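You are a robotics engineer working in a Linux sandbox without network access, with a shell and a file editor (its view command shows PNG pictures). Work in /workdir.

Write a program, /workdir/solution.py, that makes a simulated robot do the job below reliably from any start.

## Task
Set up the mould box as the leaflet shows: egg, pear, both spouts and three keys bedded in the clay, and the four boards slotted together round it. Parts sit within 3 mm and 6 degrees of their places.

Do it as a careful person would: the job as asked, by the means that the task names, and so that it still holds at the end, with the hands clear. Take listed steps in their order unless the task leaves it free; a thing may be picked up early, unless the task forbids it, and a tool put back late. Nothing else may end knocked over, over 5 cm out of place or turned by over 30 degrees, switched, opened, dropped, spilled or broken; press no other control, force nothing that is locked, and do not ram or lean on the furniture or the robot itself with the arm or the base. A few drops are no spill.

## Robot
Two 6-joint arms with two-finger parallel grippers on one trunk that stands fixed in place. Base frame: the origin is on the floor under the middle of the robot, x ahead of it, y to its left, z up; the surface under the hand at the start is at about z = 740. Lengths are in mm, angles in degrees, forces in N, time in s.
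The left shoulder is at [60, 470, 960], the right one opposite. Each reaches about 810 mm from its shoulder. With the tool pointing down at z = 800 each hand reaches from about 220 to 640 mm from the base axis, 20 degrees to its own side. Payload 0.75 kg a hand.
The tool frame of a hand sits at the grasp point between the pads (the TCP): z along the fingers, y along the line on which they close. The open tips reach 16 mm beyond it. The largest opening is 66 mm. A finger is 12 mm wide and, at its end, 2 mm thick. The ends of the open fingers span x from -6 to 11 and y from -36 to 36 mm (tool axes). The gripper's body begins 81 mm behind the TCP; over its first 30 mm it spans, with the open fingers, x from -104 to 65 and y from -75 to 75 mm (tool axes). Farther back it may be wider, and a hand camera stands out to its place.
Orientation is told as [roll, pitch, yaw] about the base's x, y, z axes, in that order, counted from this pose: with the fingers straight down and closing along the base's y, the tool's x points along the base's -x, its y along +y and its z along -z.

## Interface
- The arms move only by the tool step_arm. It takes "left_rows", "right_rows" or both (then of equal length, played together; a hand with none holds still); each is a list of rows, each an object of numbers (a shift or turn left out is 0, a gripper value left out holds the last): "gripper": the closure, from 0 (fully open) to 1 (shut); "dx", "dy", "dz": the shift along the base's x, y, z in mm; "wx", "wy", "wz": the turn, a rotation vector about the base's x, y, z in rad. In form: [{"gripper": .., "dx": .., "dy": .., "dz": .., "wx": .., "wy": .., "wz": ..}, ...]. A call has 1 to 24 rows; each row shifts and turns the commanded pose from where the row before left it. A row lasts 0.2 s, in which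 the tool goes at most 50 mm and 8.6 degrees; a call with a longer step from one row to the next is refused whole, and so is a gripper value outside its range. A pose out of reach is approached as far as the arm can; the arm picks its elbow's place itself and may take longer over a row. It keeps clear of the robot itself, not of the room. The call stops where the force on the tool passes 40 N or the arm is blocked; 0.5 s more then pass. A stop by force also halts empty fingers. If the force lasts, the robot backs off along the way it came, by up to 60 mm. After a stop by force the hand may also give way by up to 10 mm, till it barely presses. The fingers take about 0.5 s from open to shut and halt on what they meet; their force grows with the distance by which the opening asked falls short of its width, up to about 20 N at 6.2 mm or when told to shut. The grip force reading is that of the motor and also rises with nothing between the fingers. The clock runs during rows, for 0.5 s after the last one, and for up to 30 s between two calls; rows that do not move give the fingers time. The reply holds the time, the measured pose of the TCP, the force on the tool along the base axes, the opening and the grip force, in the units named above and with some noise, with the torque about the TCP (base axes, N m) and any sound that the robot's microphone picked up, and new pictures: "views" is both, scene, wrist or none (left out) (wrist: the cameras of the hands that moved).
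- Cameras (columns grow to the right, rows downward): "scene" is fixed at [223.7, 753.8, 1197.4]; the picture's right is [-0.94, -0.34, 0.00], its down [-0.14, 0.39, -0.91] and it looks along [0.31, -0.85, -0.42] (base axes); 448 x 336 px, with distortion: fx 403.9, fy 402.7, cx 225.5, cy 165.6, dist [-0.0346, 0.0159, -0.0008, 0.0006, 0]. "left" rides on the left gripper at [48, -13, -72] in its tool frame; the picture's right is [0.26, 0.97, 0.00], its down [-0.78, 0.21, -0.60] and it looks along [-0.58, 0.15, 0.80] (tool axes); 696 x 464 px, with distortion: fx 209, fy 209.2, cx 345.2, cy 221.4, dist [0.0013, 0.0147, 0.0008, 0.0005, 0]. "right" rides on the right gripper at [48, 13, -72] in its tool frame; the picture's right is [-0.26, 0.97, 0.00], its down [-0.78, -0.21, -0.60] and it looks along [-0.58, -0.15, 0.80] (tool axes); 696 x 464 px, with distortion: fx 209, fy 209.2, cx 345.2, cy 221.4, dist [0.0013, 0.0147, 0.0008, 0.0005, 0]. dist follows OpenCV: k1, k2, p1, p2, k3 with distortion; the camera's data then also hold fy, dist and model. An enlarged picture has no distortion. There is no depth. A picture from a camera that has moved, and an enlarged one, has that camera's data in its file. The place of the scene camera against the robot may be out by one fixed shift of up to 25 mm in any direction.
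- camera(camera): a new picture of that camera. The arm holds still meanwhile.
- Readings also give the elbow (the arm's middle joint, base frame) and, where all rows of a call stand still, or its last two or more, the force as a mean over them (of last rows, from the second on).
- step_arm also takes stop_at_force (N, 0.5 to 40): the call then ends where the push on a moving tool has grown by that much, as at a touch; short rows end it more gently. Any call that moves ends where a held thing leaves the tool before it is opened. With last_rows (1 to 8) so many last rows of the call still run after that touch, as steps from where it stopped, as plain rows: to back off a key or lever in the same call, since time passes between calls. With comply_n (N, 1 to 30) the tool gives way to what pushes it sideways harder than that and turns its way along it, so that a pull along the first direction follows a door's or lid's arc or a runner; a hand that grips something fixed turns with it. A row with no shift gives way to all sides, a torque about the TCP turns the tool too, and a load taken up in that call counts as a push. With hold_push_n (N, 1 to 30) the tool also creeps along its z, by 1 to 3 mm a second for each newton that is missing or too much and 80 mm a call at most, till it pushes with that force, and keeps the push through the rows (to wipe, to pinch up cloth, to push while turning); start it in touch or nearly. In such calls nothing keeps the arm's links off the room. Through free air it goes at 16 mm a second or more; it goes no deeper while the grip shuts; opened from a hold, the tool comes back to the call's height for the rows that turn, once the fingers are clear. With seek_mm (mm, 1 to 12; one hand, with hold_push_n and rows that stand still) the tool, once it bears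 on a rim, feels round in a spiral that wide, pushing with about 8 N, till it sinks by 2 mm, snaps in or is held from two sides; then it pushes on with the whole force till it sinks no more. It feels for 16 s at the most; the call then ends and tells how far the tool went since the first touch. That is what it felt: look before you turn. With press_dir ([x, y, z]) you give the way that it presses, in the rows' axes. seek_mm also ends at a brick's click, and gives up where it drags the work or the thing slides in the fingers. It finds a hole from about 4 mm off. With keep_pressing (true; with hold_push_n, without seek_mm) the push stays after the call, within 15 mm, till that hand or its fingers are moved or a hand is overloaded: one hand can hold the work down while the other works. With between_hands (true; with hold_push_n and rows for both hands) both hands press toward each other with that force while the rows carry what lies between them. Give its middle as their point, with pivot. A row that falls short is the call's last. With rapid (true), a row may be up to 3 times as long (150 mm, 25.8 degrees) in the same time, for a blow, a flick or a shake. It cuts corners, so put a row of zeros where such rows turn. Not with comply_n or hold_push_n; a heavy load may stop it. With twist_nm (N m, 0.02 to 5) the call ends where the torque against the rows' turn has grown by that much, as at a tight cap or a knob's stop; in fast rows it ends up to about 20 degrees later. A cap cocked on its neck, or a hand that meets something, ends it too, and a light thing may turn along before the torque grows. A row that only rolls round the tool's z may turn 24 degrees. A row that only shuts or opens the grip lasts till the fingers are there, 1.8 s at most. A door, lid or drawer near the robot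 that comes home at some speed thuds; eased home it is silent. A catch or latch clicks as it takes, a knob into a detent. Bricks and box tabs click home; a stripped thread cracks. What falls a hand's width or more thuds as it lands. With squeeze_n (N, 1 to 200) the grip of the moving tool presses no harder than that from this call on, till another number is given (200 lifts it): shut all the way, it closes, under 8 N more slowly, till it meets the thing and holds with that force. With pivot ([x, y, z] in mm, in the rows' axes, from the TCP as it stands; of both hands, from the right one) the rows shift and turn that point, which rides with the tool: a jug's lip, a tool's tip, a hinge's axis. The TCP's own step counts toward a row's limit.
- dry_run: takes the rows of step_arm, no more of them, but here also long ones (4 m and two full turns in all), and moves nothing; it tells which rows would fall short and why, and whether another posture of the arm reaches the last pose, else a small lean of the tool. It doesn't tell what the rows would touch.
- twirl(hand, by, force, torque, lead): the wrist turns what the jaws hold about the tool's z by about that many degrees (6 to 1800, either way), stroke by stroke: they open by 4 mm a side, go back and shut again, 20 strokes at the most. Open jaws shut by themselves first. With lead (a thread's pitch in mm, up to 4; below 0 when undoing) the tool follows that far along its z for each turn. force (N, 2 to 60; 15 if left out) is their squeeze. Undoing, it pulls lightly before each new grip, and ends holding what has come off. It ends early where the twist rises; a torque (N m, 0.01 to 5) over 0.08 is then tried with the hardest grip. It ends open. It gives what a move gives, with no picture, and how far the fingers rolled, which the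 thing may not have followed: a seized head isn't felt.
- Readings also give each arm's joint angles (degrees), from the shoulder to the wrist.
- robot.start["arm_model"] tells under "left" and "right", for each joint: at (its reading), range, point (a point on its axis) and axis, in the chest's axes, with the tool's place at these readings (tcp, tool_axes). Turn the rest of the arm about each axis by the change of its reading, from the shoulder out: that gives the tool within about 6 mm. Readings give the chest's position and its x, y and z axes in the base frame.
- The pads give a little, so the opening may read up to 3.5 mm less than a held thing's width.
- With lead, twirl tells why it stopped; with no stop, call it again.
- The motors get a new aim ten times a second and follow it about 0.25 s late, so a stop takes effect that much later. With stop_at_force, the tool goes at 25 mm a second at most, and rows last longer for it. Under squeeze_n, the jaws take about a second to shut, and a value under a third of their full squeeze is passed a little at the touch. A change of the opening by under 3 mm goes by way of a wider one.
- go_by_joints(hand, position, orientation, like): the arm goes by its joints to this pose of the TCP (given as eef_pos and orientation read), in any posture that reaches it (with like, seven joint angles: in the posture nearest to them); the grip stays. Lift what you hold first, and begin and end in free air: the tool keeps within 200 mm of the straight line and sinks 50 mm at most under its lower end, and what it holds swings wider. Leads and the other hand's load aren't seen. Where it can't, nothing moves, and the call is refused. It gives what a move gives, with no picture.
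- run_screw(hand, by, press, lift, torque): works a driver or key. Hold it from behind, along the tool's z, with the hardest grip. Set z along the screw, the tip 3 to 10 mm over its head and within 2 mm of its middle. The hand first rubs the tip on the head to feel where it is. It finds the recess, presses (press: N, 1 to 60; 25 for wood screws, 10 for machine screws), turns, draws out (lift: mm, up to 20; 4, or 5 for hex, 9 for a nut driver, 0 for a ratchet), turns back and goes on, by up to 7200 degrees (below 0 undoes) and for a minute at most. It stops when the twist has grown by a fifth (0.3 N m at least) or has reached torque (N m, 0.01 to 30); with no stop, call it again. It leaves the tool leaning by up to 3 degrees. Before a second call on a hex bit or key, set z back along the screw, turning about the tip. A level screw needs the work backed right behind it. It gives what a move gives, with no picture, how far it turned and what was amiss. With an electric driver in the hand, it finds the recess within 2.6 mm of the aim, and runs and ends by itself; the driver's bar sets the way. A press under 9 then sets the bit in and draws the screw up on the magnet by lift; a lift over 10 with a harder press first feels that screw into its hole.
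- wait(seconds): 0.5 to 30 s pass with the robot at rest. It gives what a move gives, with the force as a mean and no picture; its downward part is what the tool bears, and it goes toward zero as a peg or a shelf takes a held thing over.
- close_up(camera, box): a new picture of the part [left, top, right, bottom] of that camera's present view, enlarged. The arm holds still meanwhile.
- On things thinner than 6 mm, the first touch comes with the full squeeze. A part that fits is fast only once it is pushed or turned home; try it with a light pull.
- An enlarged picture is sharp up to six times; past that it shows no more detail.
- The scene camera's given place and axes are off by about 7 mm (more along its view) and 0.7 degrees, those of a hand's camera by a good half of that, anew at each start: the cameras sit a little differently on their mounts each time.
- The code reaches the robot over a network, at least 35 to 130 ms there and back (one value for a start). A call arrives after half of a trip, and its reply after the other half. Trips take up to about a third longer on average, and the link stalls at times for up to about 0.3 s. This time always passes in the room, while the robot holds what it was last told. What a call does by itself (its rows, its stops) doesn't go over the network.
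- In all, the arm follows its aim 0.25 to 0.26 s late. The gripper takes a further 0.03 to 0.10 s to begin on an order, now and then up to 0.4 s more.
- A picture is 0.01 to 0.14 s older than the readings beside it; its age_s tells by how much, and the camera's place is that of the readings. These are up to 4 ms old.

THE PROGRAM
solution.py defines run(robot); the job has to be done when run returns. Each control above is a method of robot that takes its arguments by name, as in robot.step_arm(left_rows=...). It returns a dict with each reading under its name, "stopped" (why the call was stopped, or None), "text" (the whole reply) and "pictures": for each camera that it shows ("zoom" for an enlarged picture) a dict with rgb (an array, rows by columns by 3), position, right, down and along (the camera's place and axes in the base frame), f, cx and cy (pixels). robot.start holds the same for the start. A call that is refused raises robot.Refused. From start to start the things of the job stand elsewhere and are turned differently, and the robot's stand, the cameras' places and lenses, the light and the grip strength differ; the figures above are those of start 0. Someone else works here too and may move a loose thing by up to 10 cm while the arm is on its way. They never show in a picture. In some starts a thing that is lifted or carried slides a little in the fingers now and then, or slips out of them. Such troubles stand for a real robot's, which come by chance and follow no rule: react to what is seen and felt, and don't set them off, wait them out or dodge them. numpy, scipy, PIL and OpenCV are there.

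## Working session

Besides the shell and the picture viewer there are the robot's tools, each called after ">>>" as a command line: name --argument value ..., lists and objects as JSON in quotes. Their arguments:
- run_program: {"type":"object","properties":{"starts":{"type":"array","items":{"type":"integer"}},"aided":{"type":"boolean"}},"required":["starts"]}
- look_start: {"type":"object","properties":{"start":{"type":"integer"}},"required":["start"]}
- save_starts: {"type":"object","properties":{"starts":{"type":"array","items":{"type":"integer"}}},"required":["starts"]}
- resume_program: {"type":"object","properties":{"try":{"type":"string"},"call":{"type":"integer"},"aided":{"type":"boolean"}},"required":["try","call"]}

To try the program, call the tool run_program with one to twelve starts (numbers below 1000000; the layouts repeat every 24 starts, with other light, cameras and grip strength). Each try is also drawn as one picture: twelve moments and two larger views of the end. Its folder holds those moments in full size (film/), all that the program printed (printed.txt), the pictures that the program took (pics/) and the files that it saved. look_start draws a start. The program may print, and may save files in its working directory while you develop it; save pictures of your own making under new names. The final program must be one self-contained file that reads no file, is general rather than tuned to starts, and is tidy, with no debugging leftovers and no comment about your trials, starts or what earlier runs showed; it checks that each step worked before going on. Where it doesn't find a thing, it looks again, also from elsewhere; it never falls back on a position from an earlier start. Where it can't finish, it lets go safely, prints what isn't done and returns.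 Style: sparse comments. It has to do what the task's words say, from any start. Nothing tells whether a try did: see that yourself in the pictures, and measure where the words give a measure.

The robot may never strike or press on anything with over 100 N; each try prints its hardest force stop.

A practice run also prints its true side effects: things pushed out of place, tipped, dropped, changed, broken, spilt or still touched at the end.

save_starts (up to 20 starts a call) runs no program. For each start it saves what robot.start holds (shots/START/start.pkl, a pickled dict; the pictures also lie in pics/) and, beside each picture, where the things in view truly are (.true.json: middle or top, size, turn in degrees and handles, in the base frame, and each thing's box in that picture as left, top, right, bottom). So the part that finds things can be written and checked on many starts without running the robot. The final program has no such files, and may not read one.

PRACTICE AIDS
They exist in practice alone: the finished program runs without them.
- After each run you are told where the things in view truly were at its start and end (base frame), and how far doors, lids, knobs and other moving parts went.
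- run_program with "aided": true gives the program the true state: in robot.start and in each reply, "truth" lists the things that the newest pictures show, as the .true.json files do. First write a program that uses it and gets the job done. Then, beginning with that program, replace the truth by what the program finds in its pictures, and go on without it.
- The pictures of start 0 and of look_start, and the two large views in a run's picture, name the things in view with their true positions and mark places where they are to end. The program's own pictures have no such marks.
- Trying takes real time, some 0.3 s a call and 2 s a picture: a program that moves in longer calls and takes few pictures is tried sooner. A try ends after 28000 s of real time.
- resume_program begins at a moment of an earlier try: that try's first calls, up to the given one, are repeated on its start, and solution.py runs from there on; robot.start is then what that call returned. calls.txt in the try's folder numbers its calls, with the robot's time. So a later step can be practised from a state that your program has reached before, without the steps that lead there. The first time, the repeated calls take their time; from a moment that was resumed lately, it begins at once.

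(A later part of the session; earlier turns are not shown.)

>>> run_program --starts '[96,97,98,99,100,101,102,103,104,105,106,107]' --aided true

```text
start 96: the program ran to its end; ended at 1175 s after 568 calls; force stops 0; side effects: none; picture: runs/033_start96/film.png
truly, at the start (base frame, mm): mould board middle [495.0, 1.0, 763.0], turned -93.0 degrees; clay egg middle [489.0, -422.0, 759.0], turned -75.0 degrees; pouring spout middle [395.0, -245.0, 774.0], turned -82.0 degrees; clay pear middle [681.0, -148.0, 757.0], turned 129.0 degrees; pouring spout middle [411.0, -354.0, 774.0], turned -82.0 degrees; mould key middle [648.0, 100.0, 753.0], turned -155.0 degrees; mould key middle [509.0, -314.0, 753.0], turned -94.0 degrees; mould key middle [346.0, -116.0, 753.0], turned -90.0 degrees; long board middle [381.0, 290.0, 788.0], turned -119.0 degrees; short board middle [421.0, 267.0, 788.0], turned -119.0 degrees; long board middle [461.0, 245.0, 788.0], turned -119.0 degrees; short board middle [501.0, 222.0, 788.0], turned -119.0 degrees; model rest middle [385.0, -271.0, 755.0], turned -82.0 degrees; board rack middle [441.0, 256.0, 754.0], turned -119.0 degrees; key block middle [555.0, -235.0, 748.0], turned -90.0 degrees
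truly, at the end (base frame, mm): mould board middle [495.0, 1.0, 763.0], turned -93.0 degrees; clay egg middle [500.0, 31.0, 786.0], turned -93.0 degrees; pouring spout middle [541.0, 29.0, 785.0], turned -93.0 degrees; clay pear middle [494.0, -29.0, 786.0], turned -92.0 degrees; pouring spout middle [538.0, -31.0, 785.0], turned -92.0 degrees; mould key middle [454.0, 58.0, 790.0], turned -64.0 degrees; mould key middle [448.0, -50.0, 790.0], turned -37.0 degrees; mould key middle [539.0, -1.0, 790.0], turned 125.0 degrees; long board middle [558.0, -1.0, 798.0], turned -93.0 degrees; short board middle [491.0, -71.0, 798.0], turned 177.0 degrees; long board middle [432.0, 6.0, 798.0], turned -93.0 degrees; short board middle [500.0, 75.0, 798.0], turned -3.0 degrees
Trying again: the short doesn't show in the hand
Trying again: the short has moved
DONE []
568 1175.2 186 cpu 131

start 97: the program ran to its end; ended at 1218 s after 612 calls; force stops 0; side effects: none; picture: runs/033_start97/film.png
truly, at the start (base frame, mm): mould board middle [552.0, -1.0, 763.0], turned 10.0 degrees; clay egg middle [383.0, -418.0, 759.0], turned -84.0 degrees; pouring spout middle [473.0, -239.0, 774.0], turned -98.0 degrees; clay pear middle [332.0, -150.0, 757.0], turned -146.0 degrees; pouring spout middle [457.0, -348.0, 774.0], turned -98.0 degrees; mould key middle [523.0, -458.0, 753.0], turned 113.0 degrees; mould key middle [552.0, -399.0, 753.0], turned 125.0 degrees; mould key middle [670.0, -228.0, 753.0], turned 128.0 degrees; long board middle [313.0, 254.0, 788.0], turned -98.0 degrees; short board middle [359.0, 248.0, 788.0], turned -98.0 degrees; long board middle [404.0, 242.0, 788.0], turned -98.0 degrees; short board middle [450.0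, 235.0, 788.0], turned -98.0 degrees; board rack middle [381.0, 245.0, 754.0], turned -98.0 degrees; model rest middle [456.0, -262.0, 755.0], turned -98.0 degrees; key block middle [555.0, -235.0, 748.0], turned -90.0 degrees
truly, at the end (base frame, mm): mould board middle [497.0, 10.0, 763.0], turned 11.0 degrees; clay egg middle [467.0, 8.0, 786.0], turned 12.0 degrees; pouring spout middle [459.0, 48.0, 785.0], turned 11.0 degrees; clay pear middle [526.0, 17.0, 786.0], turned 9.0 degrees; pouring spout middle [518.0, 59.0, 785.0], turned 12.0 degrees; mould key middle [559.0, -22.0, 790.0], turned 109.0 degrees; mould key middle [488.0, 54.0, 790.0], turned -155.0 degrees; mould key middle [453.0, -43.0, 790.0], turned 172.0 degrees; long board middle [485.0, 72.0, 798.0], turned 11.0 degrees; short board middle [568.0, 24.0, 798.0], turned -79.0 degrees; long board middle [508.0, -51.0, 798.0], turned -169.0 degrees; short board middle [425.0, -3.0, 798.0], turned 101.0 degrees
Trying again: the short doesn't show in the hand
Trying again: the short has moved
Trying again: the short can't be put down as it is held
DONE []
612 1217.6 189 cpu 122

start 98: the simulator could not run this start; take another

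start 99: the program ran to its end; ended at 2102 s after 1075 calls; force stops 0; side effects: mld long is still touched; picture: runs/033_start99/film.png
truly, at the start (base frame, mm): mould board middle [523.0, 16.0, 763.0], turned -95.0 degrees; clay egg middle [635.0, -209.0, 759.0], turned -148.0 degrees; pouring spout middle [467.0, -212.0, 774.0], turned -82.0 degrees; clay pear middle [353.0, 61.0, 757.0], turned 64.0 degrees; pouring spout middle [483.0, -320.0, 774.0], turned -82.0 degrees; mould key middle [660.0, -344.0, 753.0], turned -142.0 degrees; mould key middle [411.0, -428.0, 753.0], turned 162.0 degrees; mould key middle [295.0, -254.0, 753.0], turned -18.0 degrees; long board middle [440.0, 297.0, 788.0], turned -104.0 degrees; short board middle [485.0, 286.0, 788.0], turned -104.0 degrees; long board middle [529.0, 275.0, 788.0], turned -104.0 degrees; short board middle [574.0, 264.0, 788.0], turned -104.0 degrees; model rest middle [457.0, -238.0, 755.0], turned -82.0 degrees; key block middle [555.0, -235.0, 748.0], turned -90.0 degrees; board rack middle [507.0, 280.0, 754.0], turned -104.0 degrees
truly, at the end (base frame, mm): mould board middle [477.0, 25.0, 763.0], turned -94.0 degrees; clay egg middle [482.0, 54.0, 786.0], turned -95.0 degrees; pouring spout middle [536.0, 51.0, 784.0], turned 67.0 degrees; clay pear middle [475.0, -5.0, 786.0], turned -95.0 degrees; pouring spout middle [519.0, -8.0, 785.0], turned -94.0 degrees; mould key middle [521.0, 22.0, 790.0], turned -132.0 degrees; mould key middle [429.0, -26.0, 790.0], turned 151.0 degrees; mould key middle [437.0, 81.0, 790.0], turned -55.0 degrees; long board middle [542.0, 19.0, 845.0], turned 86.0 degrees; short board middle [482.0, 287.0, 788.0], turned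 -104.0 degrees; long board middle [287.0, 40.0, 780.0], turned -121.0 degrees; short board middle [570.0, 263.0, 788.0], turned -103.0 degrees; leaflet middle [770.0, 56.0, 873.0], turned -93.0 degrees; board rack middle [504.0, 282.0, 754.0], turned -103.0 degrees; key block middle [555.0, -235.0, 748.0], turned -90.0 degrees; model rest middle [457.0, -240.0, 755.0], turned -82.0 degrees
Trying again: a pose is out of the right arm's reach
Trying again: the long doesn't go into its place
Trying again: the long doesn't go into its place
Trying again: the long doesn't go into its place
Trying again: the long doesn't go into its place
Trying again: the long doesn't go into its place
Trying again: something is in the left hand's way
Trying again: the long doesn't go into its place
enough: the long doesn't go into its place
1075 2102.4 352 cpu 226

start 100: the program ran to its end; ended at 918 s after 458 calls; force stops 0; side effects: none; picture: runs/033_start100/film.png
truly, at the start (base frame, mm): mould board middle [516.0, -65.0, 763.0], turned 83.0 degrees; clay egg middle [629.0, -329.0, 759.0], turned 156.0 degrees; pouring spout middle [463.0, -295.0, 774.0], turned -90.0 degrees; clay pear middle [529.0, -450.0, 757.0], turned 7.0 degrees; pouring spout middle [463.0, -405.0, 774.0], turned -90.0 degrees; mould key middle [338.0, -123.0, 753.0], turned 55.0 degrees; mould key middle [258.0, -224.0, 753.0], turned -42.0 degrees; mould key middle [348.0, -477.0, 753.0], turned 171.0 degrees; long board middle [451.0, 259.0, 788.0], turned -125.0 degrees; short board middle [488.0, 232.0, 788.0], turned -125.0 degrees; long board middle [526.0, 206.0, 788.0], turned -125.0 degrees; short board middle [564.0, 180.0, 788.0], turned -125.0 degrees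; board rack middle [507.0, 219.0, 754.0], turned -125.0 degrees; model rest middle [450.0, -320.0, 755.0], turned -90.0 degrees; key block middle [555.0, -285.0, 748.0], turned -90.0 degrees
truly, at the end (base frame, mm): mould board middle [516.0, -66.0, 763.0], turned 83.0 degrees; clay egg middle [510.0, -95.0, 786.0], turned 83.0 degrees; pouring spout middle [476.0, -31.0, 785.0], turned 83.0 degrees; clay pear middle [519.0, -36.0, 786.0], turned 84.0 degrees; mould key middle [472.0, -60.0, 790.0], turned 42.0 degrees; mould key middle [566.0, -17.0, 790.0], turned -142.0 degrees; mould key middle [553.0, -125.0, 790.0], turned -55.0 degrees; long board middle [453.0, -59.0, 798.0], turned -97.0 degrees; short board middle [525.0, 7.0, 798.0], turned -7.0 degrees; long board middle [578.0, -73.0, 798.0], turned -97.0 degrees; short board middle [508.0, -138.0, 798.0], turned 173.0 degrees; model rest middle [449.0, -320.0, 755.0], turned -90.0 degrees
DONE []
458 917.9 161 cpu 113

start 101: the program ran to its end; ended at 1079 s after 517 calls; force stops 0; side effects: none; picture: runs/033_start101/film.png
truly, at the start (base frame, mm): mould board middle [513.0, 1.0, 763.0], turned -89.0 degrees; clay egg middle [409.0, -338.0, 759.0], turned -12.0 degrees; pouring spout middle [471.0, -222.0, 774.0], turned -84.0 degrees; clay pear middle [411.0, -448.0, 757.0], turned 41.0 degrees; pouring spout middle [482.0, -331.0, 774.0], turned -84.0 degrees; mould key middle [347.0, -75.0, 753.0], turned 60.0 degrees; mould key middle [623.0, -151.0, 753.0], turned 101.0 degrees; mould key middle [547.0, -345.0, 749.0], turned -175.0 degrees; long board middle [400.0, 237.0, 788.0], turned -77.0 degrees; short board middle [445.0, 247.0, 788.0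], turned -77.0 degrees; long board middle [490.0, 257.0, 788.0], turned -77.0 degrees; short board middle [535.0, 267.0, 788.0], turned -77.0 degrees; board rack middle [468.0, 252.0, 754.0], turned -77.0 degrees; model rest middle [460.0, -248.0, 755.0], turned -84.0 degrees; key block middle [551.0, -204.0, 748.0], turned -88.0 degrees
truly, at the end (base frame, mm): mould board middle [512.0, 0.0, 763.0], turned -89.0 degrees; clay egg middle [514.0, 30.0, 786.0], turned -91.0 degrees; pouring spout middle [556.0, 31.0, 785.0], turned -89.0 degrees; clay pear middle [514.0, -30.0, 786.0], turned -89.0 degrees; pouring spout middle [557.0, -29.0, 785.0], turned -88.0 degrees; mould key middle [470.0, -54.0, 790.0], turned -45.0 degrees; mould key middle [556.0, 0.0, 790.0], turned 81.0 degrees; mould key middle [467.0, 53.0, 790.0], turned -179.0 degrees; long board middle [575.0, 1.0, 798.0], turned 91.0 degrees; short board middle [513.0, -72.0, 798.0], turned -179.0 degrees; long board middle [449.0, 0.0, 798.0], turned -89.0 degrees; short board middle [511.0, 73.0, 798.0], turned 1.0 degrees
DONE []
517 1079.0 165 cpu 122

start 102: the simulator could not run this start; take another

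start 103: the program ran to its end; ended at 1155 s after 584 calls; force stops 0; side effects: none; picture: runs/033_start103/film.png
truly, at the start (base frame, mm): mould board middle [471.0, -107.0, 763.0], turned -90.0 degrees; clay egg middle [645.0, -321.0, 759.0], turned -40.0 degrees; pouring spout middle [444.0, -342.0, 774.0], turned -89.0 degrees; clay pear middle [375.0, -241.0, 757.0], turned 171.0 degrees; pouring spout middle [446.0, -452.0, 774.0], turned -89.0 degrees; mould key middle [627.0, 85.0, 753.0], turned -116.0 degrees; mould key middle [676.0, -207.0, 753.0], turned -95.0 degrees; mould key middle [625.0, -184.0, 753.0], turned -124.0 degrees; long board middle [345.0, 173.0, 788.0], turned -93.0 degrees; short board middle [391.0, 171.0, 788.0], turned -93.0 degrees; long board middle [437.0, 168.0, 788.0], turned -93.0 degrees; short board middle [483.0, 166.0, 788.0], turned -93.0 degrees; model rest middle [431.0, -367.0, 755.0], turned -89.0 degrees; board rack middle [414.0, 170.0, 754.0], turned -93.0 degrees; key block middle [555.0, -335.0, 748.0], turned -90.0 degrees
truly, at the end (base frame, mm): mould board middle [471.0, -107.0, 763.0], turned -90.0 degrees; clay egg middle [474.0, -77.0, 786.0], turned -89.0 degrees; pouring spout middle [516.0, -78.0, 785.0], turned -89.0 degrees; clay pear middle [471.0, -137.0, 786.0], turned -97.0 degrees; pouring spout middle [514.0, -138.0, 785.0], turned -90.0 degrees; mould key middle [428.0, -53.0, 790.0], turned -72.0 degrees; mould key middle [427.0, -161.0, 790.0], turned -111.0 degrees; mould key middle [516.0, -108.0, 790.0], turned -107.0 degrees; long board middle [535.0, -107.0, 798.0], turned -90.0 degrees; short board middle [471.0, -181.0, 798.0], turned 0.0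 degrees; long board middle [409.0, -107.0, 798.0], turned -90.0 degrees; short board middle [472.0, -35.0, 798.0], turned 0.0 degrees; model rest middle [428.0, -366.0, 755.0], turned -89.0 degrees
Trying again: the short doesn't show in the hand
DONE []
584 1154.5 206 cpu 143

start 104: the program ran to its end; ended at 1148 s after 590 calls; force stops 0; side effects: none; picture: runs/033_start104/film.png
truly, at the start (base frame, mm): mould board middle [348.0, 45.0, 763.0], turned 102.0 degrees; clay egg middle [421.0, -189.0, 759.0], turned 116.0 degrees; pouring spout middle [526.0, -199.0, 774.0], turned -86.0 degrees; clay pear middle [621.0, -312.0, 757.0], turned -121.0 degrees; pouring spout middle [534.0, -309.0, 774.0], turned -86.0 degrees; mould key middle [688.0, -228.0, 753.0], turned -16.0 degrees; mould key middle [673.0, -184.0, 753.0], turned 137.0 degrees; mould key middle [376.0, -135.0, 753.0], turned -153.0 degrees; long board middle [576.0, 296.0, 788.0], turned -127.0 degrees; short board middle [613.0, 269.0, 788.0], turned -127.0 degrees; long board middle [650.0, 241.0, 788.0], turned -127.0 degrees; short board middle [687.0, 214.0, 788.0], turned -127.0 degrees; board rack middle [631.0, 255.0, 754.0], turned -127.0 degrees
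truly, at the end (base frame, mm): mould board middle [348.0, 45.0, 763.0], turned 102.0 degrees; clay egg middle [352.0, 15.0, 786.0], turned 102.0 degrees; pouring spout middle [299.0, 65.0, 785.0], turned 101.0 degrees; clay pear middle [342.0, 74.0, 786.0], turned 102.0 degrees; pouring spout middle [311.0, 6.0, 785.0], turned 102.0 degrees; mould key middle [380.0, 106.0, 790.0], turned 21.0 degrees; mould key middle [306.0, 36.0, 790.0], turned 18.0 degrees; long board middle [410.0, 57.0, 798.0], turned -78.0 degrees; short board middle [334.0, 116.0, 798.0], turned -168.0 degrees; long board middle [287.0, 31.0, 798.0], turned -78.0 degrees; short board middle [363.0, -28.0, 798.0], turned -168.0 degrees
Trying again: the rack doesn't show clearly
DONE []
590 1147.8 194 cpu 127

start 105: the simulator could not run this start; take another

start 106: the program ran to its end; ended at 844 s after 378 calls; force stops 0; side effects: none; picture: runs/033_start106/film.png
truly, at the start (base frame, mm): mould board middle [499.0, 65.0, 763.0], turned -94.0 degrees; clay egg middle [356.0, -278.0, 759.0], turned -102.0 degrees; pouring spout middle [473.0, -225.0, 774.0], turned -87.0 degrees; clay pear middle [326.0, 0.0, 757.0], turned -103.0 degrees; pouring spout middle [480.0, -335.0, 774.0], turned -87.0 degrees; mould key middle [637.0, -73.0, 753.0], turned -26.0 degrees; mould key middle [487.0, -93.0, 753.0], turned 158.0 degrees; mould key middle [649.0, 116.0, 753.0], turned 19.0 degrees; long board middle [514.0, 284.0, 788.0], turned -58.0 degrees; short board middle [553.0, 308.0, 788.0], turned -58.0 degrees; long board middle [592.0, 332.0, 788.0], turned -58.0 degrees; short board middle [631.0, 357.0, 788.0], turned -58.0 degrees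; model rest middle [461.0, -251.0, 755.0], turned -87.0 degrees; key block middle [555.0, -185.0, 748.0], turned -90.0 degrees; board rack middle [573.0, 320.0, 754.0], turned -58.0 degrees
truly, at the end (base frame, mm): mould board middle [499.0, 65.0, 763.0], turned -94.0 degrees; clay egg middle [504.0, 94.0, 786.0], turned -94.0 degrees; pouring spout middle [543.0, 31.0, 785.0], turned -94.0 degrees; clay pear middle [497.0, 35.0, 787.0], turned -94.0 degrees; pouring spout middle [550.0, 91.0, 784.0], turned -94.0 degrees; mould key middle [451.0, 14.0, 790.0], turned 11.0 degrees; mould key middle [543.0, 61.0, 790.0], turned -163.0 degrees; mould key middle [691.0, 207.0, 753.0], turned 19.0 degrees; long board middle [514.0, 284.0, 788.0], turned -58.0 degrees; short board middle [553.0, 308.0, 788.0], turned -58.0 degrees; long board middle [592.0, 332.0, 788.0], turned -58.0 degrees; short board middle [631.0, 357.0, 788.0], turned -58.0 degrees; board rack middle [573.0, 320.0, 754.0], turned -58.0 degrees; leaflet middle [856.0, -24.0, 873.0], turned -91.0 degrees; mould soap tub middle [900.0, 390.0, 773.0], turned -90.0 degrees; plaster tub middle [870.0, 530.0, 805.0], turned -90.0 degrees
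Trying again: the key is not where it was
Trying again: no hand can take the key
Trying again: no hand can take the key
Trying again: no hand can take the key
Trying again: no hand can take the key
Trying again: no hand can take the key
Trying again: no hand can take the key
Trying again: no hand can take the key
enough: no hand can take the key
378 841.3 141 cpu 201

start 107: the program ran to its end; ended at 2097 s after 1043 calls; force stops 0; side effects: mld long is still touched; picture: runs/033_start107/film.png
truly, at the start (base frame, mm): mould board middle [514.0, 20.0, 763.0], turned -96.0 degrees; clay egg middle [382.0, -379.0, 759.0], turned -142.0 degrees; pouring spout middle [472.0, -232.0, 774.0], turned -90.0 degrees; clay pear middle [371.0, -229.0, 757.0], turned 108.0 degrees; pouring spout middle [471.0, -342.0, 774.0], turned -90.0 degrees; mould key middle [621.0, -149.0, 753.0], turned 81.0 degrees; mould key middle [692.0, -286.0, 753.0], turned -135.0 degrees; mould key middle [364.0, 28.0, 753.0], turned -113.0 degrees; long board middle [471.0, 297.0, 788.0], turned -93.0 degrees; short board middle [517.0, 295.0, 788.0], turned -93.0 degrees; long board middle [563.0, 292.0, 788.0], turned -93.0 degrees; short board middle [609.0, 290.0, 788.0], turned -93.0 degrees; model rest middle [458.0, -257.0, 755.0], turned -90.0 degrees; key block middle [555.0, -235.0, 748.0], turned -90.0 degrees; board rack middle [540.0, 293.0, 754.0], turned -93.0 degrees
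truly, at the end (base frame, mm): mould board middle [514.0, 19.0, 763.0], turned -96.0 degrees; clay egg middle [520.0, 49.0, 786.0], turned -97.0 degrees; pouring spout middle [574.0, 43.0, 784.0], turned -113.0 degrees; clay pear middle [511.0, -11.0, 786.0], turned -96.0 degrees; pouring spout middle [567.0, -17.0, 784.0], turned -178.0 degrees; mould key middle [476.0, 77.0, 790.0], turned 89.0 degrees; mould key middle [558.0, 15.0, 790.0], turned -107.0 degrees; mould key middle [465.0, -29.0, 790.0], turned -169.0 degrees; long board middle [336.0, -125.0, 744.0], turned 120.0 degrees; short board middle [516.0, 295.0, 788.0], turned -93.0 degrees; long board middle [579.0, 12.0, 848.0], turned 84.0 degrees; short board middle [607.0, 290.0, 788.0], turned -93.0 degrees; key block middle [555.0, -235.0, 748.0], turned -90.0 degrees; leaflet middle [799.0, 5.0, 873.0], turned -94.0 degrees; model rest middle [458.0, -256.0, 755.0], turned -91.0 degrees; board rack middle [538.0, 294.0, 754.0], turned -93.0 degrees
Trying again: something is in the left hand's way
Trying again: the mould doesn't show clearly
Trying again: the long doesn't go into its place
Trying again: the long doesn't go into its place
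Trying again: the long doesn't go into its place
Trying again: the long doesn't go into its place
Trying again: the long doesn't go into its place
Trying again: the long doesn't go into its place
enough: the long doesn't go into its place
1043 2097.3 333 cpu 227
```

```bash
cd /workdir; ./L 033_start99 "plan|lower|TROUBLE|spout|truth|slid|pressed" 140 400 210 | head -70
```

```text
141 327 truth: est-true [0.3 0.8 0.4] est [30.5 -0.1 72.4] tilt 30
145 338 lower True miss ([-1.2, -0.4, 3.9], (2.7533534831708795)) [0.3 0.7 0.9] [0.5 0.9 0.8] F [-0.4 0.3 1.1]
151 343 truth: est-true [0.5 0.8 1. ] est [30.6 0.9 47. ] tilt 29
151 343 === plan 2 spout right cost 7.30 1 at [ 459.2 -211.9 787.4] lean 21 to -2 camx 10
153 348 part spout 1.00 115.72 [ 465.3 -212.8 775.2] 8.33 -1.02
153 348 refit spout [ 465.3 -212.8 775.2]
159 362 held spout 1 0.99 106.96 gap 22.30 at [ 1.1 0.1 11.9] axis [0.942, 0.007, 0.335] shift [-0.2 0.2 -1.5 -0. 1.4 0.4] one [ 0. -0. 0.1] 0.33
163 366 held spout 2 0.94 120.39 gap 22.30 at [ 1.3 0.2 11.7] axis [0.943, 0.005, 0.332] shift [ 0.2 0.1 -0.2 0. 0.2 -0.1] one [ 0. -0.1 0.1] 0.18
163 366 truth: est-true [-0.5 -0.3 1.1] est [-29.7 44.8 76.1] tilt 33
169 376 held spout 2 0.94 118.65 gap 22.30 at [ 1.3 0.2 11.7] axis [0.943, 0.004, 0.333] shift [ 0.2 0. -0.2 0. 0.1 -0.1] one [ 0. -0.1 0.1] 0.21
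169 376 truth: est-true [-0.4 -0.1 1.1] est [-29.6 43.9 67.1] tilt 34
171 380 lower True miss ([-0.1, -0.3, -1. ], (0.35079397374519583)) [ 0.6 -0.4 -0.9] [ 0.4 -0.3 -0.7] F [-0.2 -0.4 0.4]
177 386 set 2 spout False 0.91 off [ 0.4 6. -1.6] turn 0.95 2
177 386 truth: est-true [-0. -0. 0.4] est [-29.6 50. 44.4] tilt 41
186 414 lower True miss None [0.2 1.1 1.3] [0.4 1. 1.8] F [ 0. -0.4 1.2]
186 414 slide left at [557.5 54.7 804.7] lean 28 to -60 camx -108 to [538.4 56.5 802.9] gap 0.00
189 419 slid ([1.1, 0.6, -1.6], [6.8, -4.3, -2.1]) ([3.6, 1.1, 1. ], [5.8, -5.5, -1. ]) ([2.2, 1.4, 1.1], [4.1, -1.5, -0.5]) gap 0.00
195 424 set 2 spout True 0.99 off [-0.2 0.3 -0.6] turn 0.57 2
195 424 truth: est-true [-0.9 -0.7 0.4] est [-30.2 44.3 45.4] tilt 41
195 424 === plan 3 spout right cost 3.90 1 at [ 476.5 -319.9 788.2] lean 14 to -8 camx 9
201 443 part spout 1.00 112.82 [ 480.5 -321.6 775.4] 8.17 -0.17
201 443 refit spout [ 480.5 -321.6 775.4]
207 455 held spout 1 0.98 114.51 gap 22.00 at [ 1.5 -0. 12.4] axis [0.976, 0.013, 0.216] shift [-0.3 0. -1.4 -0. 1.3 0.9] one [-0. -0. -0.1] 0.23
211 460 held spout 2 0.87 181.53 gap 22.00 at [ 1.7 0.1 12.3] axis [0.976, 0.008, 0.22] shift [ 0.1 0.1 -0.1 0. -0.2 -0.3] one [-0. -0.1 0.3] 0.50
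211 460 truth: est-true [-0.4 -0.7 1.4] est [30.7 42.6 73.4] tilt 19
220 476 held spout 2 0.88 175.61 gap 22.00 at [ 1.7 0.1 12.3] axis [0.977, 0.008, 0.214] shift [ 0.1 0.1 -0. 0. 0.2 -0.3] one [-0.1 -0.1 0.3] 0.62
220 476 truth: est-true [-0.4 -0.2 0.8] est [29.5 45. 65.8] tilt 19
222 481 lower True miss ([1. , 0.4, 0.8], (0.4708963785597653)) [-1.6 -0.4 -0.1] [-0.7 1.1 2.4] F [-4.3 -4.4 1. ]
228 488 set 3 spout False 0.93 off [-0.5 9.9 -2.4] turn 1.12 2
228 488 truth: est-true [-0.8 -0.3 0.6] est [29.5 53.9 43.6] tilt 26
233 501 lower True miss None [0.9 0.6 0.8] [ 1.9 0.1 -0.8] F [-1.6 -0.4 1.5]
233 501 slide right at [554.7 -21.7 803.2] lean 40 to 60 camx -68 to [532.6 -18.1 804. ] gap 0.00
236 506 slid ([-0.2, -1.5, -2.2], [6.4, 4.8, -2.4]) ([3.3, -1.8, 1.7], [5.5, 4.8, -0.7]) ([3. , -1.8, 1.8], [6.6, 4.2, -1.8]) gap 0.00
242 511 set 3 spout None 0.89 off [ 0.3 4.7 -1.2] turn 1.21 2
242 511 truth: est-true [-0.3 -0.5 0.8] est [30.3 48.7 44.8] tilt 24
247 519 set 3 spout False 0.95 off [ 0.4 5.1 -1.2] turn 1.05 2
247 519 truth: est-true [-0.2 -0.2 0.8] est [30.4 49.1 44.8] tilt 24
252 534 lower True miss None [-0.8 -1. -0.2] [ 0. -1.2 -1.2] F [-0.4 -0.2 2.1]
252 534 slide right at [549. -16.2 803.5] lean 28 to 60 camx -72 to [533. -15. 804.7] gap 0.00
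255 538 slid ([-0.3, -0.3, -3.4], [7.8, 5.7, -3. ]) ([1.1, -0.9, -0.5], [7.4, 5.6, -0.6]) ([0.8, -0.8, -0.3], [5.7, 4.9, -1.7]) gap 0.00
261 543 set 3 spout True 0.96 off [-0.1 -1.9 0.2] turn 2.76 2
261 543 truth: est-true [-0.2 -0.1 0.2] est [29.9 42.1 46.2] tilt 24
261 543 === plan 4 key right cost 2.81 1 at [ 654.3 -352. 766.3] lean 29 to 60 camx 60
276 578 truth: est-true [0.2 1. 0.9] est [-0.8 43. 69.9] tilt 0
284 592 truth: est-true [-0.3 0.3 0.4] est [-0.4 44.4 64.4] tilt 1
286 596 lower False miss ([0.4, 0.4, 0.4], (0.23677518170068507)) [-0.5 -0. 1.4] [-0.8 1. 7.9] F [-3.5 -5.3 8.1]
291 603 truth: est-true [-0.1 -0.1 0.4] est [-2.3 45.9 67.4] tilt 1
299 617 truth: est-true [-0. 1. 0.8] est [-0. 44.1 62.8] tilt 0
301 621 lower True miss ([0.1, 0.1, -1.2], (0.2984305218560488)) [-0.8 0.7 1.4] [-0.5 1.3 7.1] F [-2.4 -3.7 10.7]
307 628 truth: est-true [0.1 0.4 0.1] est [ 0. 44.5 50.1] tilt 0
307 628 === plan 5 key right cost 0.26 1 at [ 409. -431.3 767.7] lean 5 to 86 camx 84
321 661 truth: est-true [ 0.5 -0.1 0.1] est [ 54.9 -46.5 66.1] tilt 1
328 673 truth: est-true [-0. 0.6 0.7] est [ 53.2 -43.8 65.7] tilt 1
333 680 truth: est-true [-0.3 0.1 0.2] est [ 54. -44.2 64.2] tilt 10
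335 685 lower True miss ([-0.2, -0.1, 0.1], (0.3162334828462376)) [ 1.2 -0.7 0.6] [-0.7 0.1 1.7] F [-1.7 -2.7 1.5]
336 686 TROUBLE a pose is out of the right arm's reach
343 694 truth: est-true [0.4 0.6 0.8] est [ 54.6 -43.7 50.8] tilt 0
343 694 === plan 6 key right cost 2.02 1 at [ 296.9 -263.5 763.8] lean 30 to 108 camx 108
356 720 truth: est-true [ 0.3 -0. 2. ] est [-57.7 -46.2 73. ] tilt 4
361 726 truth: est-true [-0.5 -0.8 2.2] est [-53.6 -43.6 64.2] tilt 3
363 731 lower True miss ([0.4, -0.4, 0.2], (0.3166762573967066)) [ 0.6 0.1 -0.4] [0.1 0.3 2.4] F [-2. -4.7 6.7]
369 737 truth: est-true [-0.7 -0.2 0.3] est [-53.8 -44. 50.3] tilt 0
376 753 truth: est-true [-1.3 0.5 0.7] est [-30.6 3.5 46.7] tilt 14
377 753 truth: est-true [-0.3 1. 0.6] est [29.7 1.1 46.6] tilt 28
378 753 set 2 spout True 0.96 off [-0.5 3.1 -1.5] turn 1.39 2
378 753 truth: est-true [-1.1 0. -0.5] est [-30.5 47.1 44.5] tilt 41
379 753 set 3 spout True 0.96 off [-0.5 -1. -0.2] turn 0.78 2
379 753 truth: est-true [-0.6 0.8 0.8] est [29.5 43. 45.8] tilt 24
380 753 truth: est-true [-1.2 0.1 0. ] est [ 53. -44.2 50. ] tilt 0
381 753 truth: est-true [-1. -0. 0.1] est [-1. 44.1 50.1] tilt 0
```

```bash
cd /workdir; ./L 033_start107 "plan|lower|TROUBLE|spout|truth|slid|pressed" 110 400 210 | head -80
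```

```text
121 277 truth: est-true [ 0.2 -0.1 0.9] est [30.5 -0.9 72.9] tilt 8
126 289 lower True miss ([-2. , -0.4, 4.9], (1.6841702090304942)) [-0. -0.2 -2. ] [ 0.3 -0.9 -1.6] F [-1.1 -1.8 0.4]
132 295 truth: est-true [0.1 0.7 0. ] est [30.2 0.8 47. ] tilt 12
132 295 === plan 2 spout right cost 9.76 43 at [ 458.5 -234.9 785.7] lean 28 to -8 camx 2
134 303 part spout 0.99 115.39 [ 465.7 -236.3 775. ] -0.32 -0.76
134 303 refit spout [ 465.7 -236.3 775. ]
140 317 held spout 1 1.00 109.76 gap 21.60 at [ 2.9 0.1 11.5] axis [0.899, 0.01, 0.437] shift [-0.8 0.1 -1. 0. 2. -0.1] one [0. 0. 0.1] 0.48
144 321 held spout 2 0.96 202.89 gap 21.60 at [ 3.1 0.1 11.5] axis [0.903, 0.013, 0.43] shift [ 0.1 -0.1 0.1 -0. 0.5 0.2] one [-0.1 -0.2 0.2] 0.23
144 321 truth: est-true [0.4 0.5 0.9] est [-31.3 44.4 76.9] tilt 36
149 328 held spout 2 0.96 201.49 gap 21.60 at [ 3. 0.1 11.5] axis [0.902, 0.01, 0.431] shift [ 0.1 -0. 0.1 -0. 0.4 -0. ] one [-0.1 -0.2 0.2] 0.21
149 328 truth: est-true [0.8 0.4 0. ] est [-31. 44.4 70. ] tilt 35
151 333 lower True miss ([0.4, 1. , 0.7], (0.5459437312355107)) [-1.6 -0.4 2.5] [-1.7 -0.8 1.4] F [0.4 0.7 2. ]
157 338 set 2 spout True 0.94 off [-0.2 0.9 -0.7] turn 1.39 2
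157 338 truth: est-true [0.5 0.8 0.3] est [-30.2 44.9 45.3] tilt 45
157 338 === plan 3 spout right cost 5.03 1 at [ 460.5 -345.6 787.1] lean 14 to -17 camx 0
159 345 part spout 1.00 112.73 [ 465.2 -344.9 774.5] -0.07 -0.09
159 345 refit spout [ 465.2 -344.9 774.5]
165 358 held spout 1 1.00 114.42 gap 22.70 at [-0.1 0.3 13.4] axis [0.97, -0.002, 0.244] shift [-1.8 0.3 -0.8 -0. -0.3 -0.1] one [ 0. -0. 0.1] 0.09
169 363 held spout 2 0.92 204.19 gap 22.70 at [ 0.1 0.3 13.2] axis [0.967, -0.004, 0.255] shift [ 0.2 -0. -0.1 0. -0.6 -0.1] one [-0.1 -0.1 0.1] 0.60
169 363 truth: est-true [0.3 0.8 0.4] est [30.1 42.2 69.4] tilt 28
174 370 held spout 2 0.86 204.26 gap 22.70 at [ 0.1 0.3 13.3] axis [0.969, -0.003, 0.246] shift [ 0.2 0. -0.1 0. -0.1 -0.1] one [-0.1 -0.1 0.1] 0.46
174 370 truth: est-true [0.8 0.5 0.2] est [30.3 44.8 65.2] tilt 28
176 375 lower True miss ([0.8, -0.4, 0.5], (0.6861943313630408)) [-1.9 0.8 4.1] [-1.7 -0.6 0.9] F [-6.6 -4.3 0.1]
182 380 set 3 spout False 0.95 off [-0. 11.7 -2.2] turn 5.73 2
182 380 truth: est-true [0.6 0.3 0.8] est [30. 55.7 43.8] tilt 45
187 394 lower True miss None [ 0.8 -1.2 -3.2] [ 1.1 -1.5 -3.7] F [-2.3 -1. 1. ]
187 394 slide right at [585.4 -30.9 800.3] lean 40 to 61 camx -68 to [563.2 -27.5 804. ] gap 0.00
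190 398 slid ([1.5, -1.2, -3.4], [6.7, 3.7, -1.8]) ([3.3, -2.2, 1.1], [6.9, 4.4, -1.6]) ([3. , -2.3, 1.2], [5.6, 4.2, -0.7]) gap 0.00
196 404 set 3 spout None 0.94 off [-0.1 4.4 -1.4] turn 1.01 2
196 404 truth: est-true [-0.2 -0. 0.6] est [29.9 48.4 44.6] tilt 45
201 412 set 3 spout False 0.95 off [ 0.4 5.2 -1.7] turn 1.19 2
201 412 truth: est-true [0.3 0.8 0.3] est [30.4 49.2 44.3] tilt 45
207 428 lower True miss None [ 1.6 -1.5 -5.1] [ 0.3 -0.7 -3.9] [ 0.1 -0.8 -2.4] F [-1.6 -1.4 2.2]
207 428 slide right at [580.9 -29. 801.6] lean 40 to 60 camx -67 to [564.3 -27.2 804. ] gap 0.00
210 433 slid ([1.2, -0.9, -3.5], [6.5, 4.4, -2.2]) ([2.1, -1.9, 0.1], [6.4, 3.5, -1.6]) ([1.9, -1.8, 0.1], [6.4, 4.2, -1.7]) gap 0.00
216 438 set 3 spout True 0.95 off [ 0. 2.6 -1. ] turn 1.13 2
216 438 truth: est-true [0.7 0.2 0. ] est [30. 46.6 45. ] tilt 45
216 438 === plan 4 key left cost 3.13 1 at [351.1 18.9 764.2] lean 30 to 28 camx 28
224 460 TROUBLE something is in the left hand's way
226 464 === plan 4 key right cost 3.67 1 at [ 678.8 -296.4 764.6] lean 35 to 44 camx 44
244 502 truth: est-true [1. 0.5 1.2] est [-1.3 41.5 71.2] tilt 0
253 519 truth: est-true [0.2 0.2 0.8] est [-0.5 44.3 64.8] tilt 1
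255 524 lower True miss ([0.5, 0.4, 0.8], (1.037051768708294)) [-0.9 0.7 1.8] [-2.7 1.3 6.9] F [-5.1 -4.7 2.9]
261 530 truth: est-true [0.8 0.2 0.6] est [ 0.2 44.3 50.6] tilt 0
261 530 === plan 5 key right cost 0.47 1 at [360.4 21.9 762.8] lean 7 to 46 camx 125
273 553 truth: est-true [0.8 0.2 1. ] est [ 56. -46.3 69. ] tilt 1
277 557 truth: est-true [ 0.6 -0.2 0.8] est [ 53.5 -45. 63.8] tilt 2
279 563 lower True miss ([-0.8, 0.5, -0.2], (0.12305716537120778)) [-0.3 -0.1 1.4] [-0. -0.1 1.6] F [-0.7 -0.7 3.6]
285 568 truth: est-true [ 1.2 -0.6 0.5] est [ 54. -44.3 50.5] tilt 0
285 568 === plan 6 key right cost 3.17 1 at [ 611.3 -160.8 762.6] lean 30 to 60 camx 60
298 593 truth: est-true [0.1 0.3 0.8] est [-55.4 -45.7 72.8] tilt 8
307 611 truth: est-true [0.6 0.4 0.8] est [-54.1 -43.5 63.8] tilt 3
309 617 lower True miss ([0.6, 0.1, -0.2], (0.23043089513695889)) [ 0.7 -0.8 -1.5] [ 0.5 -0.6 1.6] F [-4.2 -3.8 5.1]
315 622 truth: est-true [-0.3 -0.9 -0.2] est [-54. -44.7 49.8] tilt 0
319 627 truth: est-true [0.7 0.2 0.6] est [-29.8 3. 46.6] tilt 24
320 627 truth: est-true [0.4 0.9 0.6] est [30.6 1. 46.6] tilt 12
321 627 set 2 spout True 0.93 off [ 0.2 0.9 -0.8] turn 1.38 2
321 627 truth: est-true [ 0.1 -0.3 0.2] est [-29.8 44.9 45.2] tilt 45
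322 627 set 3 spout True 0.95 off [ 0.6 3.1 -1.2] turn 1.70 2
322 627 truth: est-true [ 1.3 0.8 -0.2] est [30.6 47.1 44.8] tilt 45
323 627 truth: est-true [ 1.6 -0.5 0.2] est [ 54.4 -44.2 50.2] tilt 0
324 627 truth: est-true [ 0.5 -1. -0.5] est [-53.2 -44.8 49.5] tilt 0
325 627 truth: est-true [ 1. -0.3 0.2] est [ 0.4 43.9 50.2] tilt 0
325 627 === plan 7 long left cost 11.25 25 at [464.7 290.1 824. ] lean 0 to 0 camx 88
341 672 lower True miss None [-0.9 -0. -0.6] [-0.5 0.4 1.2] F [ 0.5 -1.2 6.3]
344 678 === plan 7 long right cost 6.24 1 at [344.9 -31.5 810. ] lean 42 to 120 camx 120
358 717 truth: est-true [-0.1 2.7 -0.3] est [10.2 67.2 99.7] tilt 17
361 724 TROUBLE the mould doesn't show clearly
373 761 lower True miss None [ 0.5 -1.3 -1. ] [-1.8 -0.7 1.8] [-1.9 -0.5 0.6] [-2.4 -0.2 1.7] F [ 0.3 1.2 -0.3]
382 774 hunt long 2 0.96 1522.41 [ 331.2 -129.3 746.4] y [-0.02, -0.01, -1.0] z [0.86, 0.51, -0.02] truth [[336.0, -125.0, 744.0], 90), [561.0, 292.0, 788.0], 0)]
382 774 === plan 7 long left cost 10.83 29 at [557.1 285.6 824. ] lean 0 to 0 camx 87
398 829 lower True miss None [-0.6 0.4 -0.2] [-0.1 0.4 0.5] F [ 1. -1. 3.]
```

```bash
cd /workdir; ./L 033_start107 "." 344 366 260 | head -40; echo; ./L 033_start99 "plan|lower|TROUBLE|held|truth|slid|pressed|watch|arrive" 382 440 260 | head -40
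```

```text
344 678 === plan 7 long right cost 6.24 1 at [344.9 -31.5 810. ] lean 42 to 120 camx 120
348 690 refit support 0.90 336.84
348 690 refit long [327.7 -1.6 780.5]
350 694 arrive True [ 0.8 -1.4 -0.3] way [ 1. 1. -1. 1. -1. -1.] trim [0.04, -0.05, 0.03, 0.31, -0.04, -0.07]
354 707 held long 1 0.82 267.73 gap 9.00 at [-1.5 0.5 46.8] axis [0.837, -0.001, -0.548] shift [ -1.1 0.3 -0.6 -0.4 -14.6 0.2] one [ 0.6 -0.2 -0.2] 1.00
354 707 delivery station 0 of 1 raised 0.00 at [566.7 -29.1 824.8] lean 57 to 84 camx 84
356 717 watch 3.84 349.84 [ 346.4 -62. -264.1] at [ 253.7 52.3 1006.6] lean 15 to 30 camx 149
357 717 mould right 0.94 659.51 [ 0.6 -1.1 1. 0.2 -0.3 -0.4]
358 717 mould left 0.94 1804.17 [-3.8 2.6 0.9 0.5 0.6 0.7]
358 717 held long 2 0.64 885.47 gap 9.00 at [-14.2 0.3 45.1] axis [0.96, -0.006, -0.281] shift [-3.2 -0.2 1. 0.1 -5.4 -0.3] one [ 0.3 -0.7 0.9] 0.36
358 717 truth: est-true [-0.1 2.7 -0.3] est [10.2 67.2 99.7] tilt 17
360 724 arrive True [ 1.1 0.7 -0.9] [-0.6 0.5 1.2] way [-1. 1. -1. 1. -1. -1.] trim [0.09, -0.08, -0.13, 0.11, -0.04, 0.3]
361 724 mould right 0.82 140.14 [ 0.5 -0.3 1.1 0. -0.7 -0.1]
361 724 TROUBLE the mould doesn't show clearly

382 753 truth: est-true [-1.8 -0.6 -0.4] est [-54.9 -44.4 49.6] tilt 0
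382 753 === plan 7 long left cost 5.36 1 at [447.1 327.7 820.8] lean 28 to -104 camx -104
386 767 arrive True [ 0. 0.7 -1.8] way [-1. 1. 1. -1. -1. 1.] trim [0.01, -0.06, 0.27, -0.15, -0.17, 0.03]
390 774 held long 1 0.88 199.08 gap 8.40 at [16.7 -0.1 40.9] axis [0.46, -0.003, -0.888] shift [ 1. -0.1 -1.9 -0.2 0.6 -0.4] one [-0. 0. 0.7] 0.33
392 785 watch 4.00 326.16 [ 346.4 62. -264.1] at [ 218. -25. 1007.8] lean 15 to -30 camx -149
394 785 held long 2 0.69 999.02 gap 8.40 at [16.1 -0.2 42. ] axis [0.47, 0.005, -0.883] shift [-0.3 0.1 1. 0.4 -0.6 0.2] one [ 0.2 -0. 1.8] 0.48
394 785 truth: est-true [-0.9 1.4 0.3] est [ 2.7 64.9 113.3] tilt 1
400 802 arrive False [ 1. 0.9 -1.6] [-0.3 0.9 -2.4] [0.4 0.7 1.2] [-1.5 0.4 0.3] way [-1. 1. 1. -1. -1. 1.] trim [0.1, -0.1, -0.53, -0.3, 0.24, 0.0]
402 802 held long 2 0.73 990.88 gap 8.40 at [16.5 -0.1 42.1] axis [0.472, 0.004, -0.881] shift [ 0.2 0.2 1.1 0.4 -0.8 0.1] one [0.3 0.3 1.7] 0.46
402 802 truth: est-true [-0.8 1.1 0.1] est [ -0.2 65.2 108.1] tilt 0
408 819 arrive False [ 0.4 -0.1 1.7] [0.5 0.6 0.2] [-1.1 1.5 -2. ] [ 1. -0.6 3.6] way [-1. 1. 1. -1. -1. 1.] trim [0.01, 0.16, -0.83, -0.3, 0.47, 0.04]
410 819 held long 2 0.73 1004.60 gap 8.40 at [16.4 -0.2 42.1] axis [0.474, 0.006, -0.881] shift [ 0.1 0.1 1. 0.5 -0.9 0.1] one [0.2 0.1 1.6] 0.13
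410 819 truth: est-true [-0. 0.8 0.7] est [ 0.3 68. 111.7] tilt 1
413 829 lower False miss ([1.1, -0.5, 3.7], (0.6295242255849168)) [ 1.2 -2.6 -0.8] [-0.1 3.1 3.8] [-0.3 5.9 11.6] F [ 2.7 -1. 5.2]
416 831 held long 2 0.74 1031.73 gap 8.40 at [17. -0.4 41.8] axis [0.479, 0.014, -0.878] shift [ 0.8 0. 0.6 0.9 -1.2 0.4] one [0.3 0.3 1.2] 0.09
416 831 truth: est-true [-0.5 0.5 0.9] est [ -1.2 67.6 105.9] tilt 0
418 838 arrive True [1.4 0. 0.8] [ 0.1 0.4 -1.3] way [-1. 1. 1. -1. -1. 1.] trim [-0.04, 0.01, -0.5, -0.25, 0.33, 0.06]
420 838 held long 2 0.72 1032.40 gap 8.40 at [16.5 -0.3 42.1] axis [0.479, 0.011, -0.878] shift [ 0.4 0.1 0.9 0.8 -1.2 0.3] one [0.3 0.3 1.4] 0.32
420 838 truth: est-true [0. 0.7 0.6] est [ -0.6 66.8 105.6] tilt 0
423 846 lower False miss ([0. , 0.5, -2.4], (0.37410433787506314)) [-0.6 -0.1 -0.9] [0. 0.4 4.1] [ 1.7 3.3 12.2] F [ 0.6 -0.6 6.1]
426 849 held long 2 0.73 999.89 gap 8.40 at [16.4 -0.4 41.1] axis [0.486, 0.01, -0.874] shift [ 0.5 -0. -0.1 0.7 -1.7 0.3] one [0.1 0.1 0.6] 0.07
426 849 truth: est-true [-0.5 0.9 0.4] est [ -0.1 66. 107.4] tilt 0
429 859 arrive True [0.8 0.5 0.7] [-0.2 1. -1.6] [ 0.6 -0.3 1.6] way [-1. 1. 1. -1. -1. 1.] trim [-0.09, 0.02, -0.58, -0.24, 0.35, 0.07]
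431 859 held long 2 0.74 992.84 gap 8.40 at [16.2 -0.3 42.3] axis [0.489, 0.01, -0.872] shift [ 0.4 0.1 1. 0.7 -1.8 0.2] one [0.3 0.2 1.5] 0.47
431 859 truth: est-true [-0.5 1.2 0.7] est [ -1.2 67.3 108.7] tilt 0
434 866 lower False miss ([0.5, -0.3, 0.7], (0.3133638112536812)) [ 0.2 -0.4 2.5] [0.6 1.3 4.3] [ 0.8 4.9 12. ] F [ 2.5 -0.7 6.1]
437 869 held long 2 0.75 968.66 gap 8.40 at [16.6 -0.3 41.8] axis [0.489, 0.009, -0.872] shift [ 0.8 0. 0.5 0.6 -1.8 0.2] one [0.2 0.2 1. ] 0.59
437 869 truth: est-true [-0.1 1.1 0.4] est [ -2.8 68. 107.4] tilt 0
```

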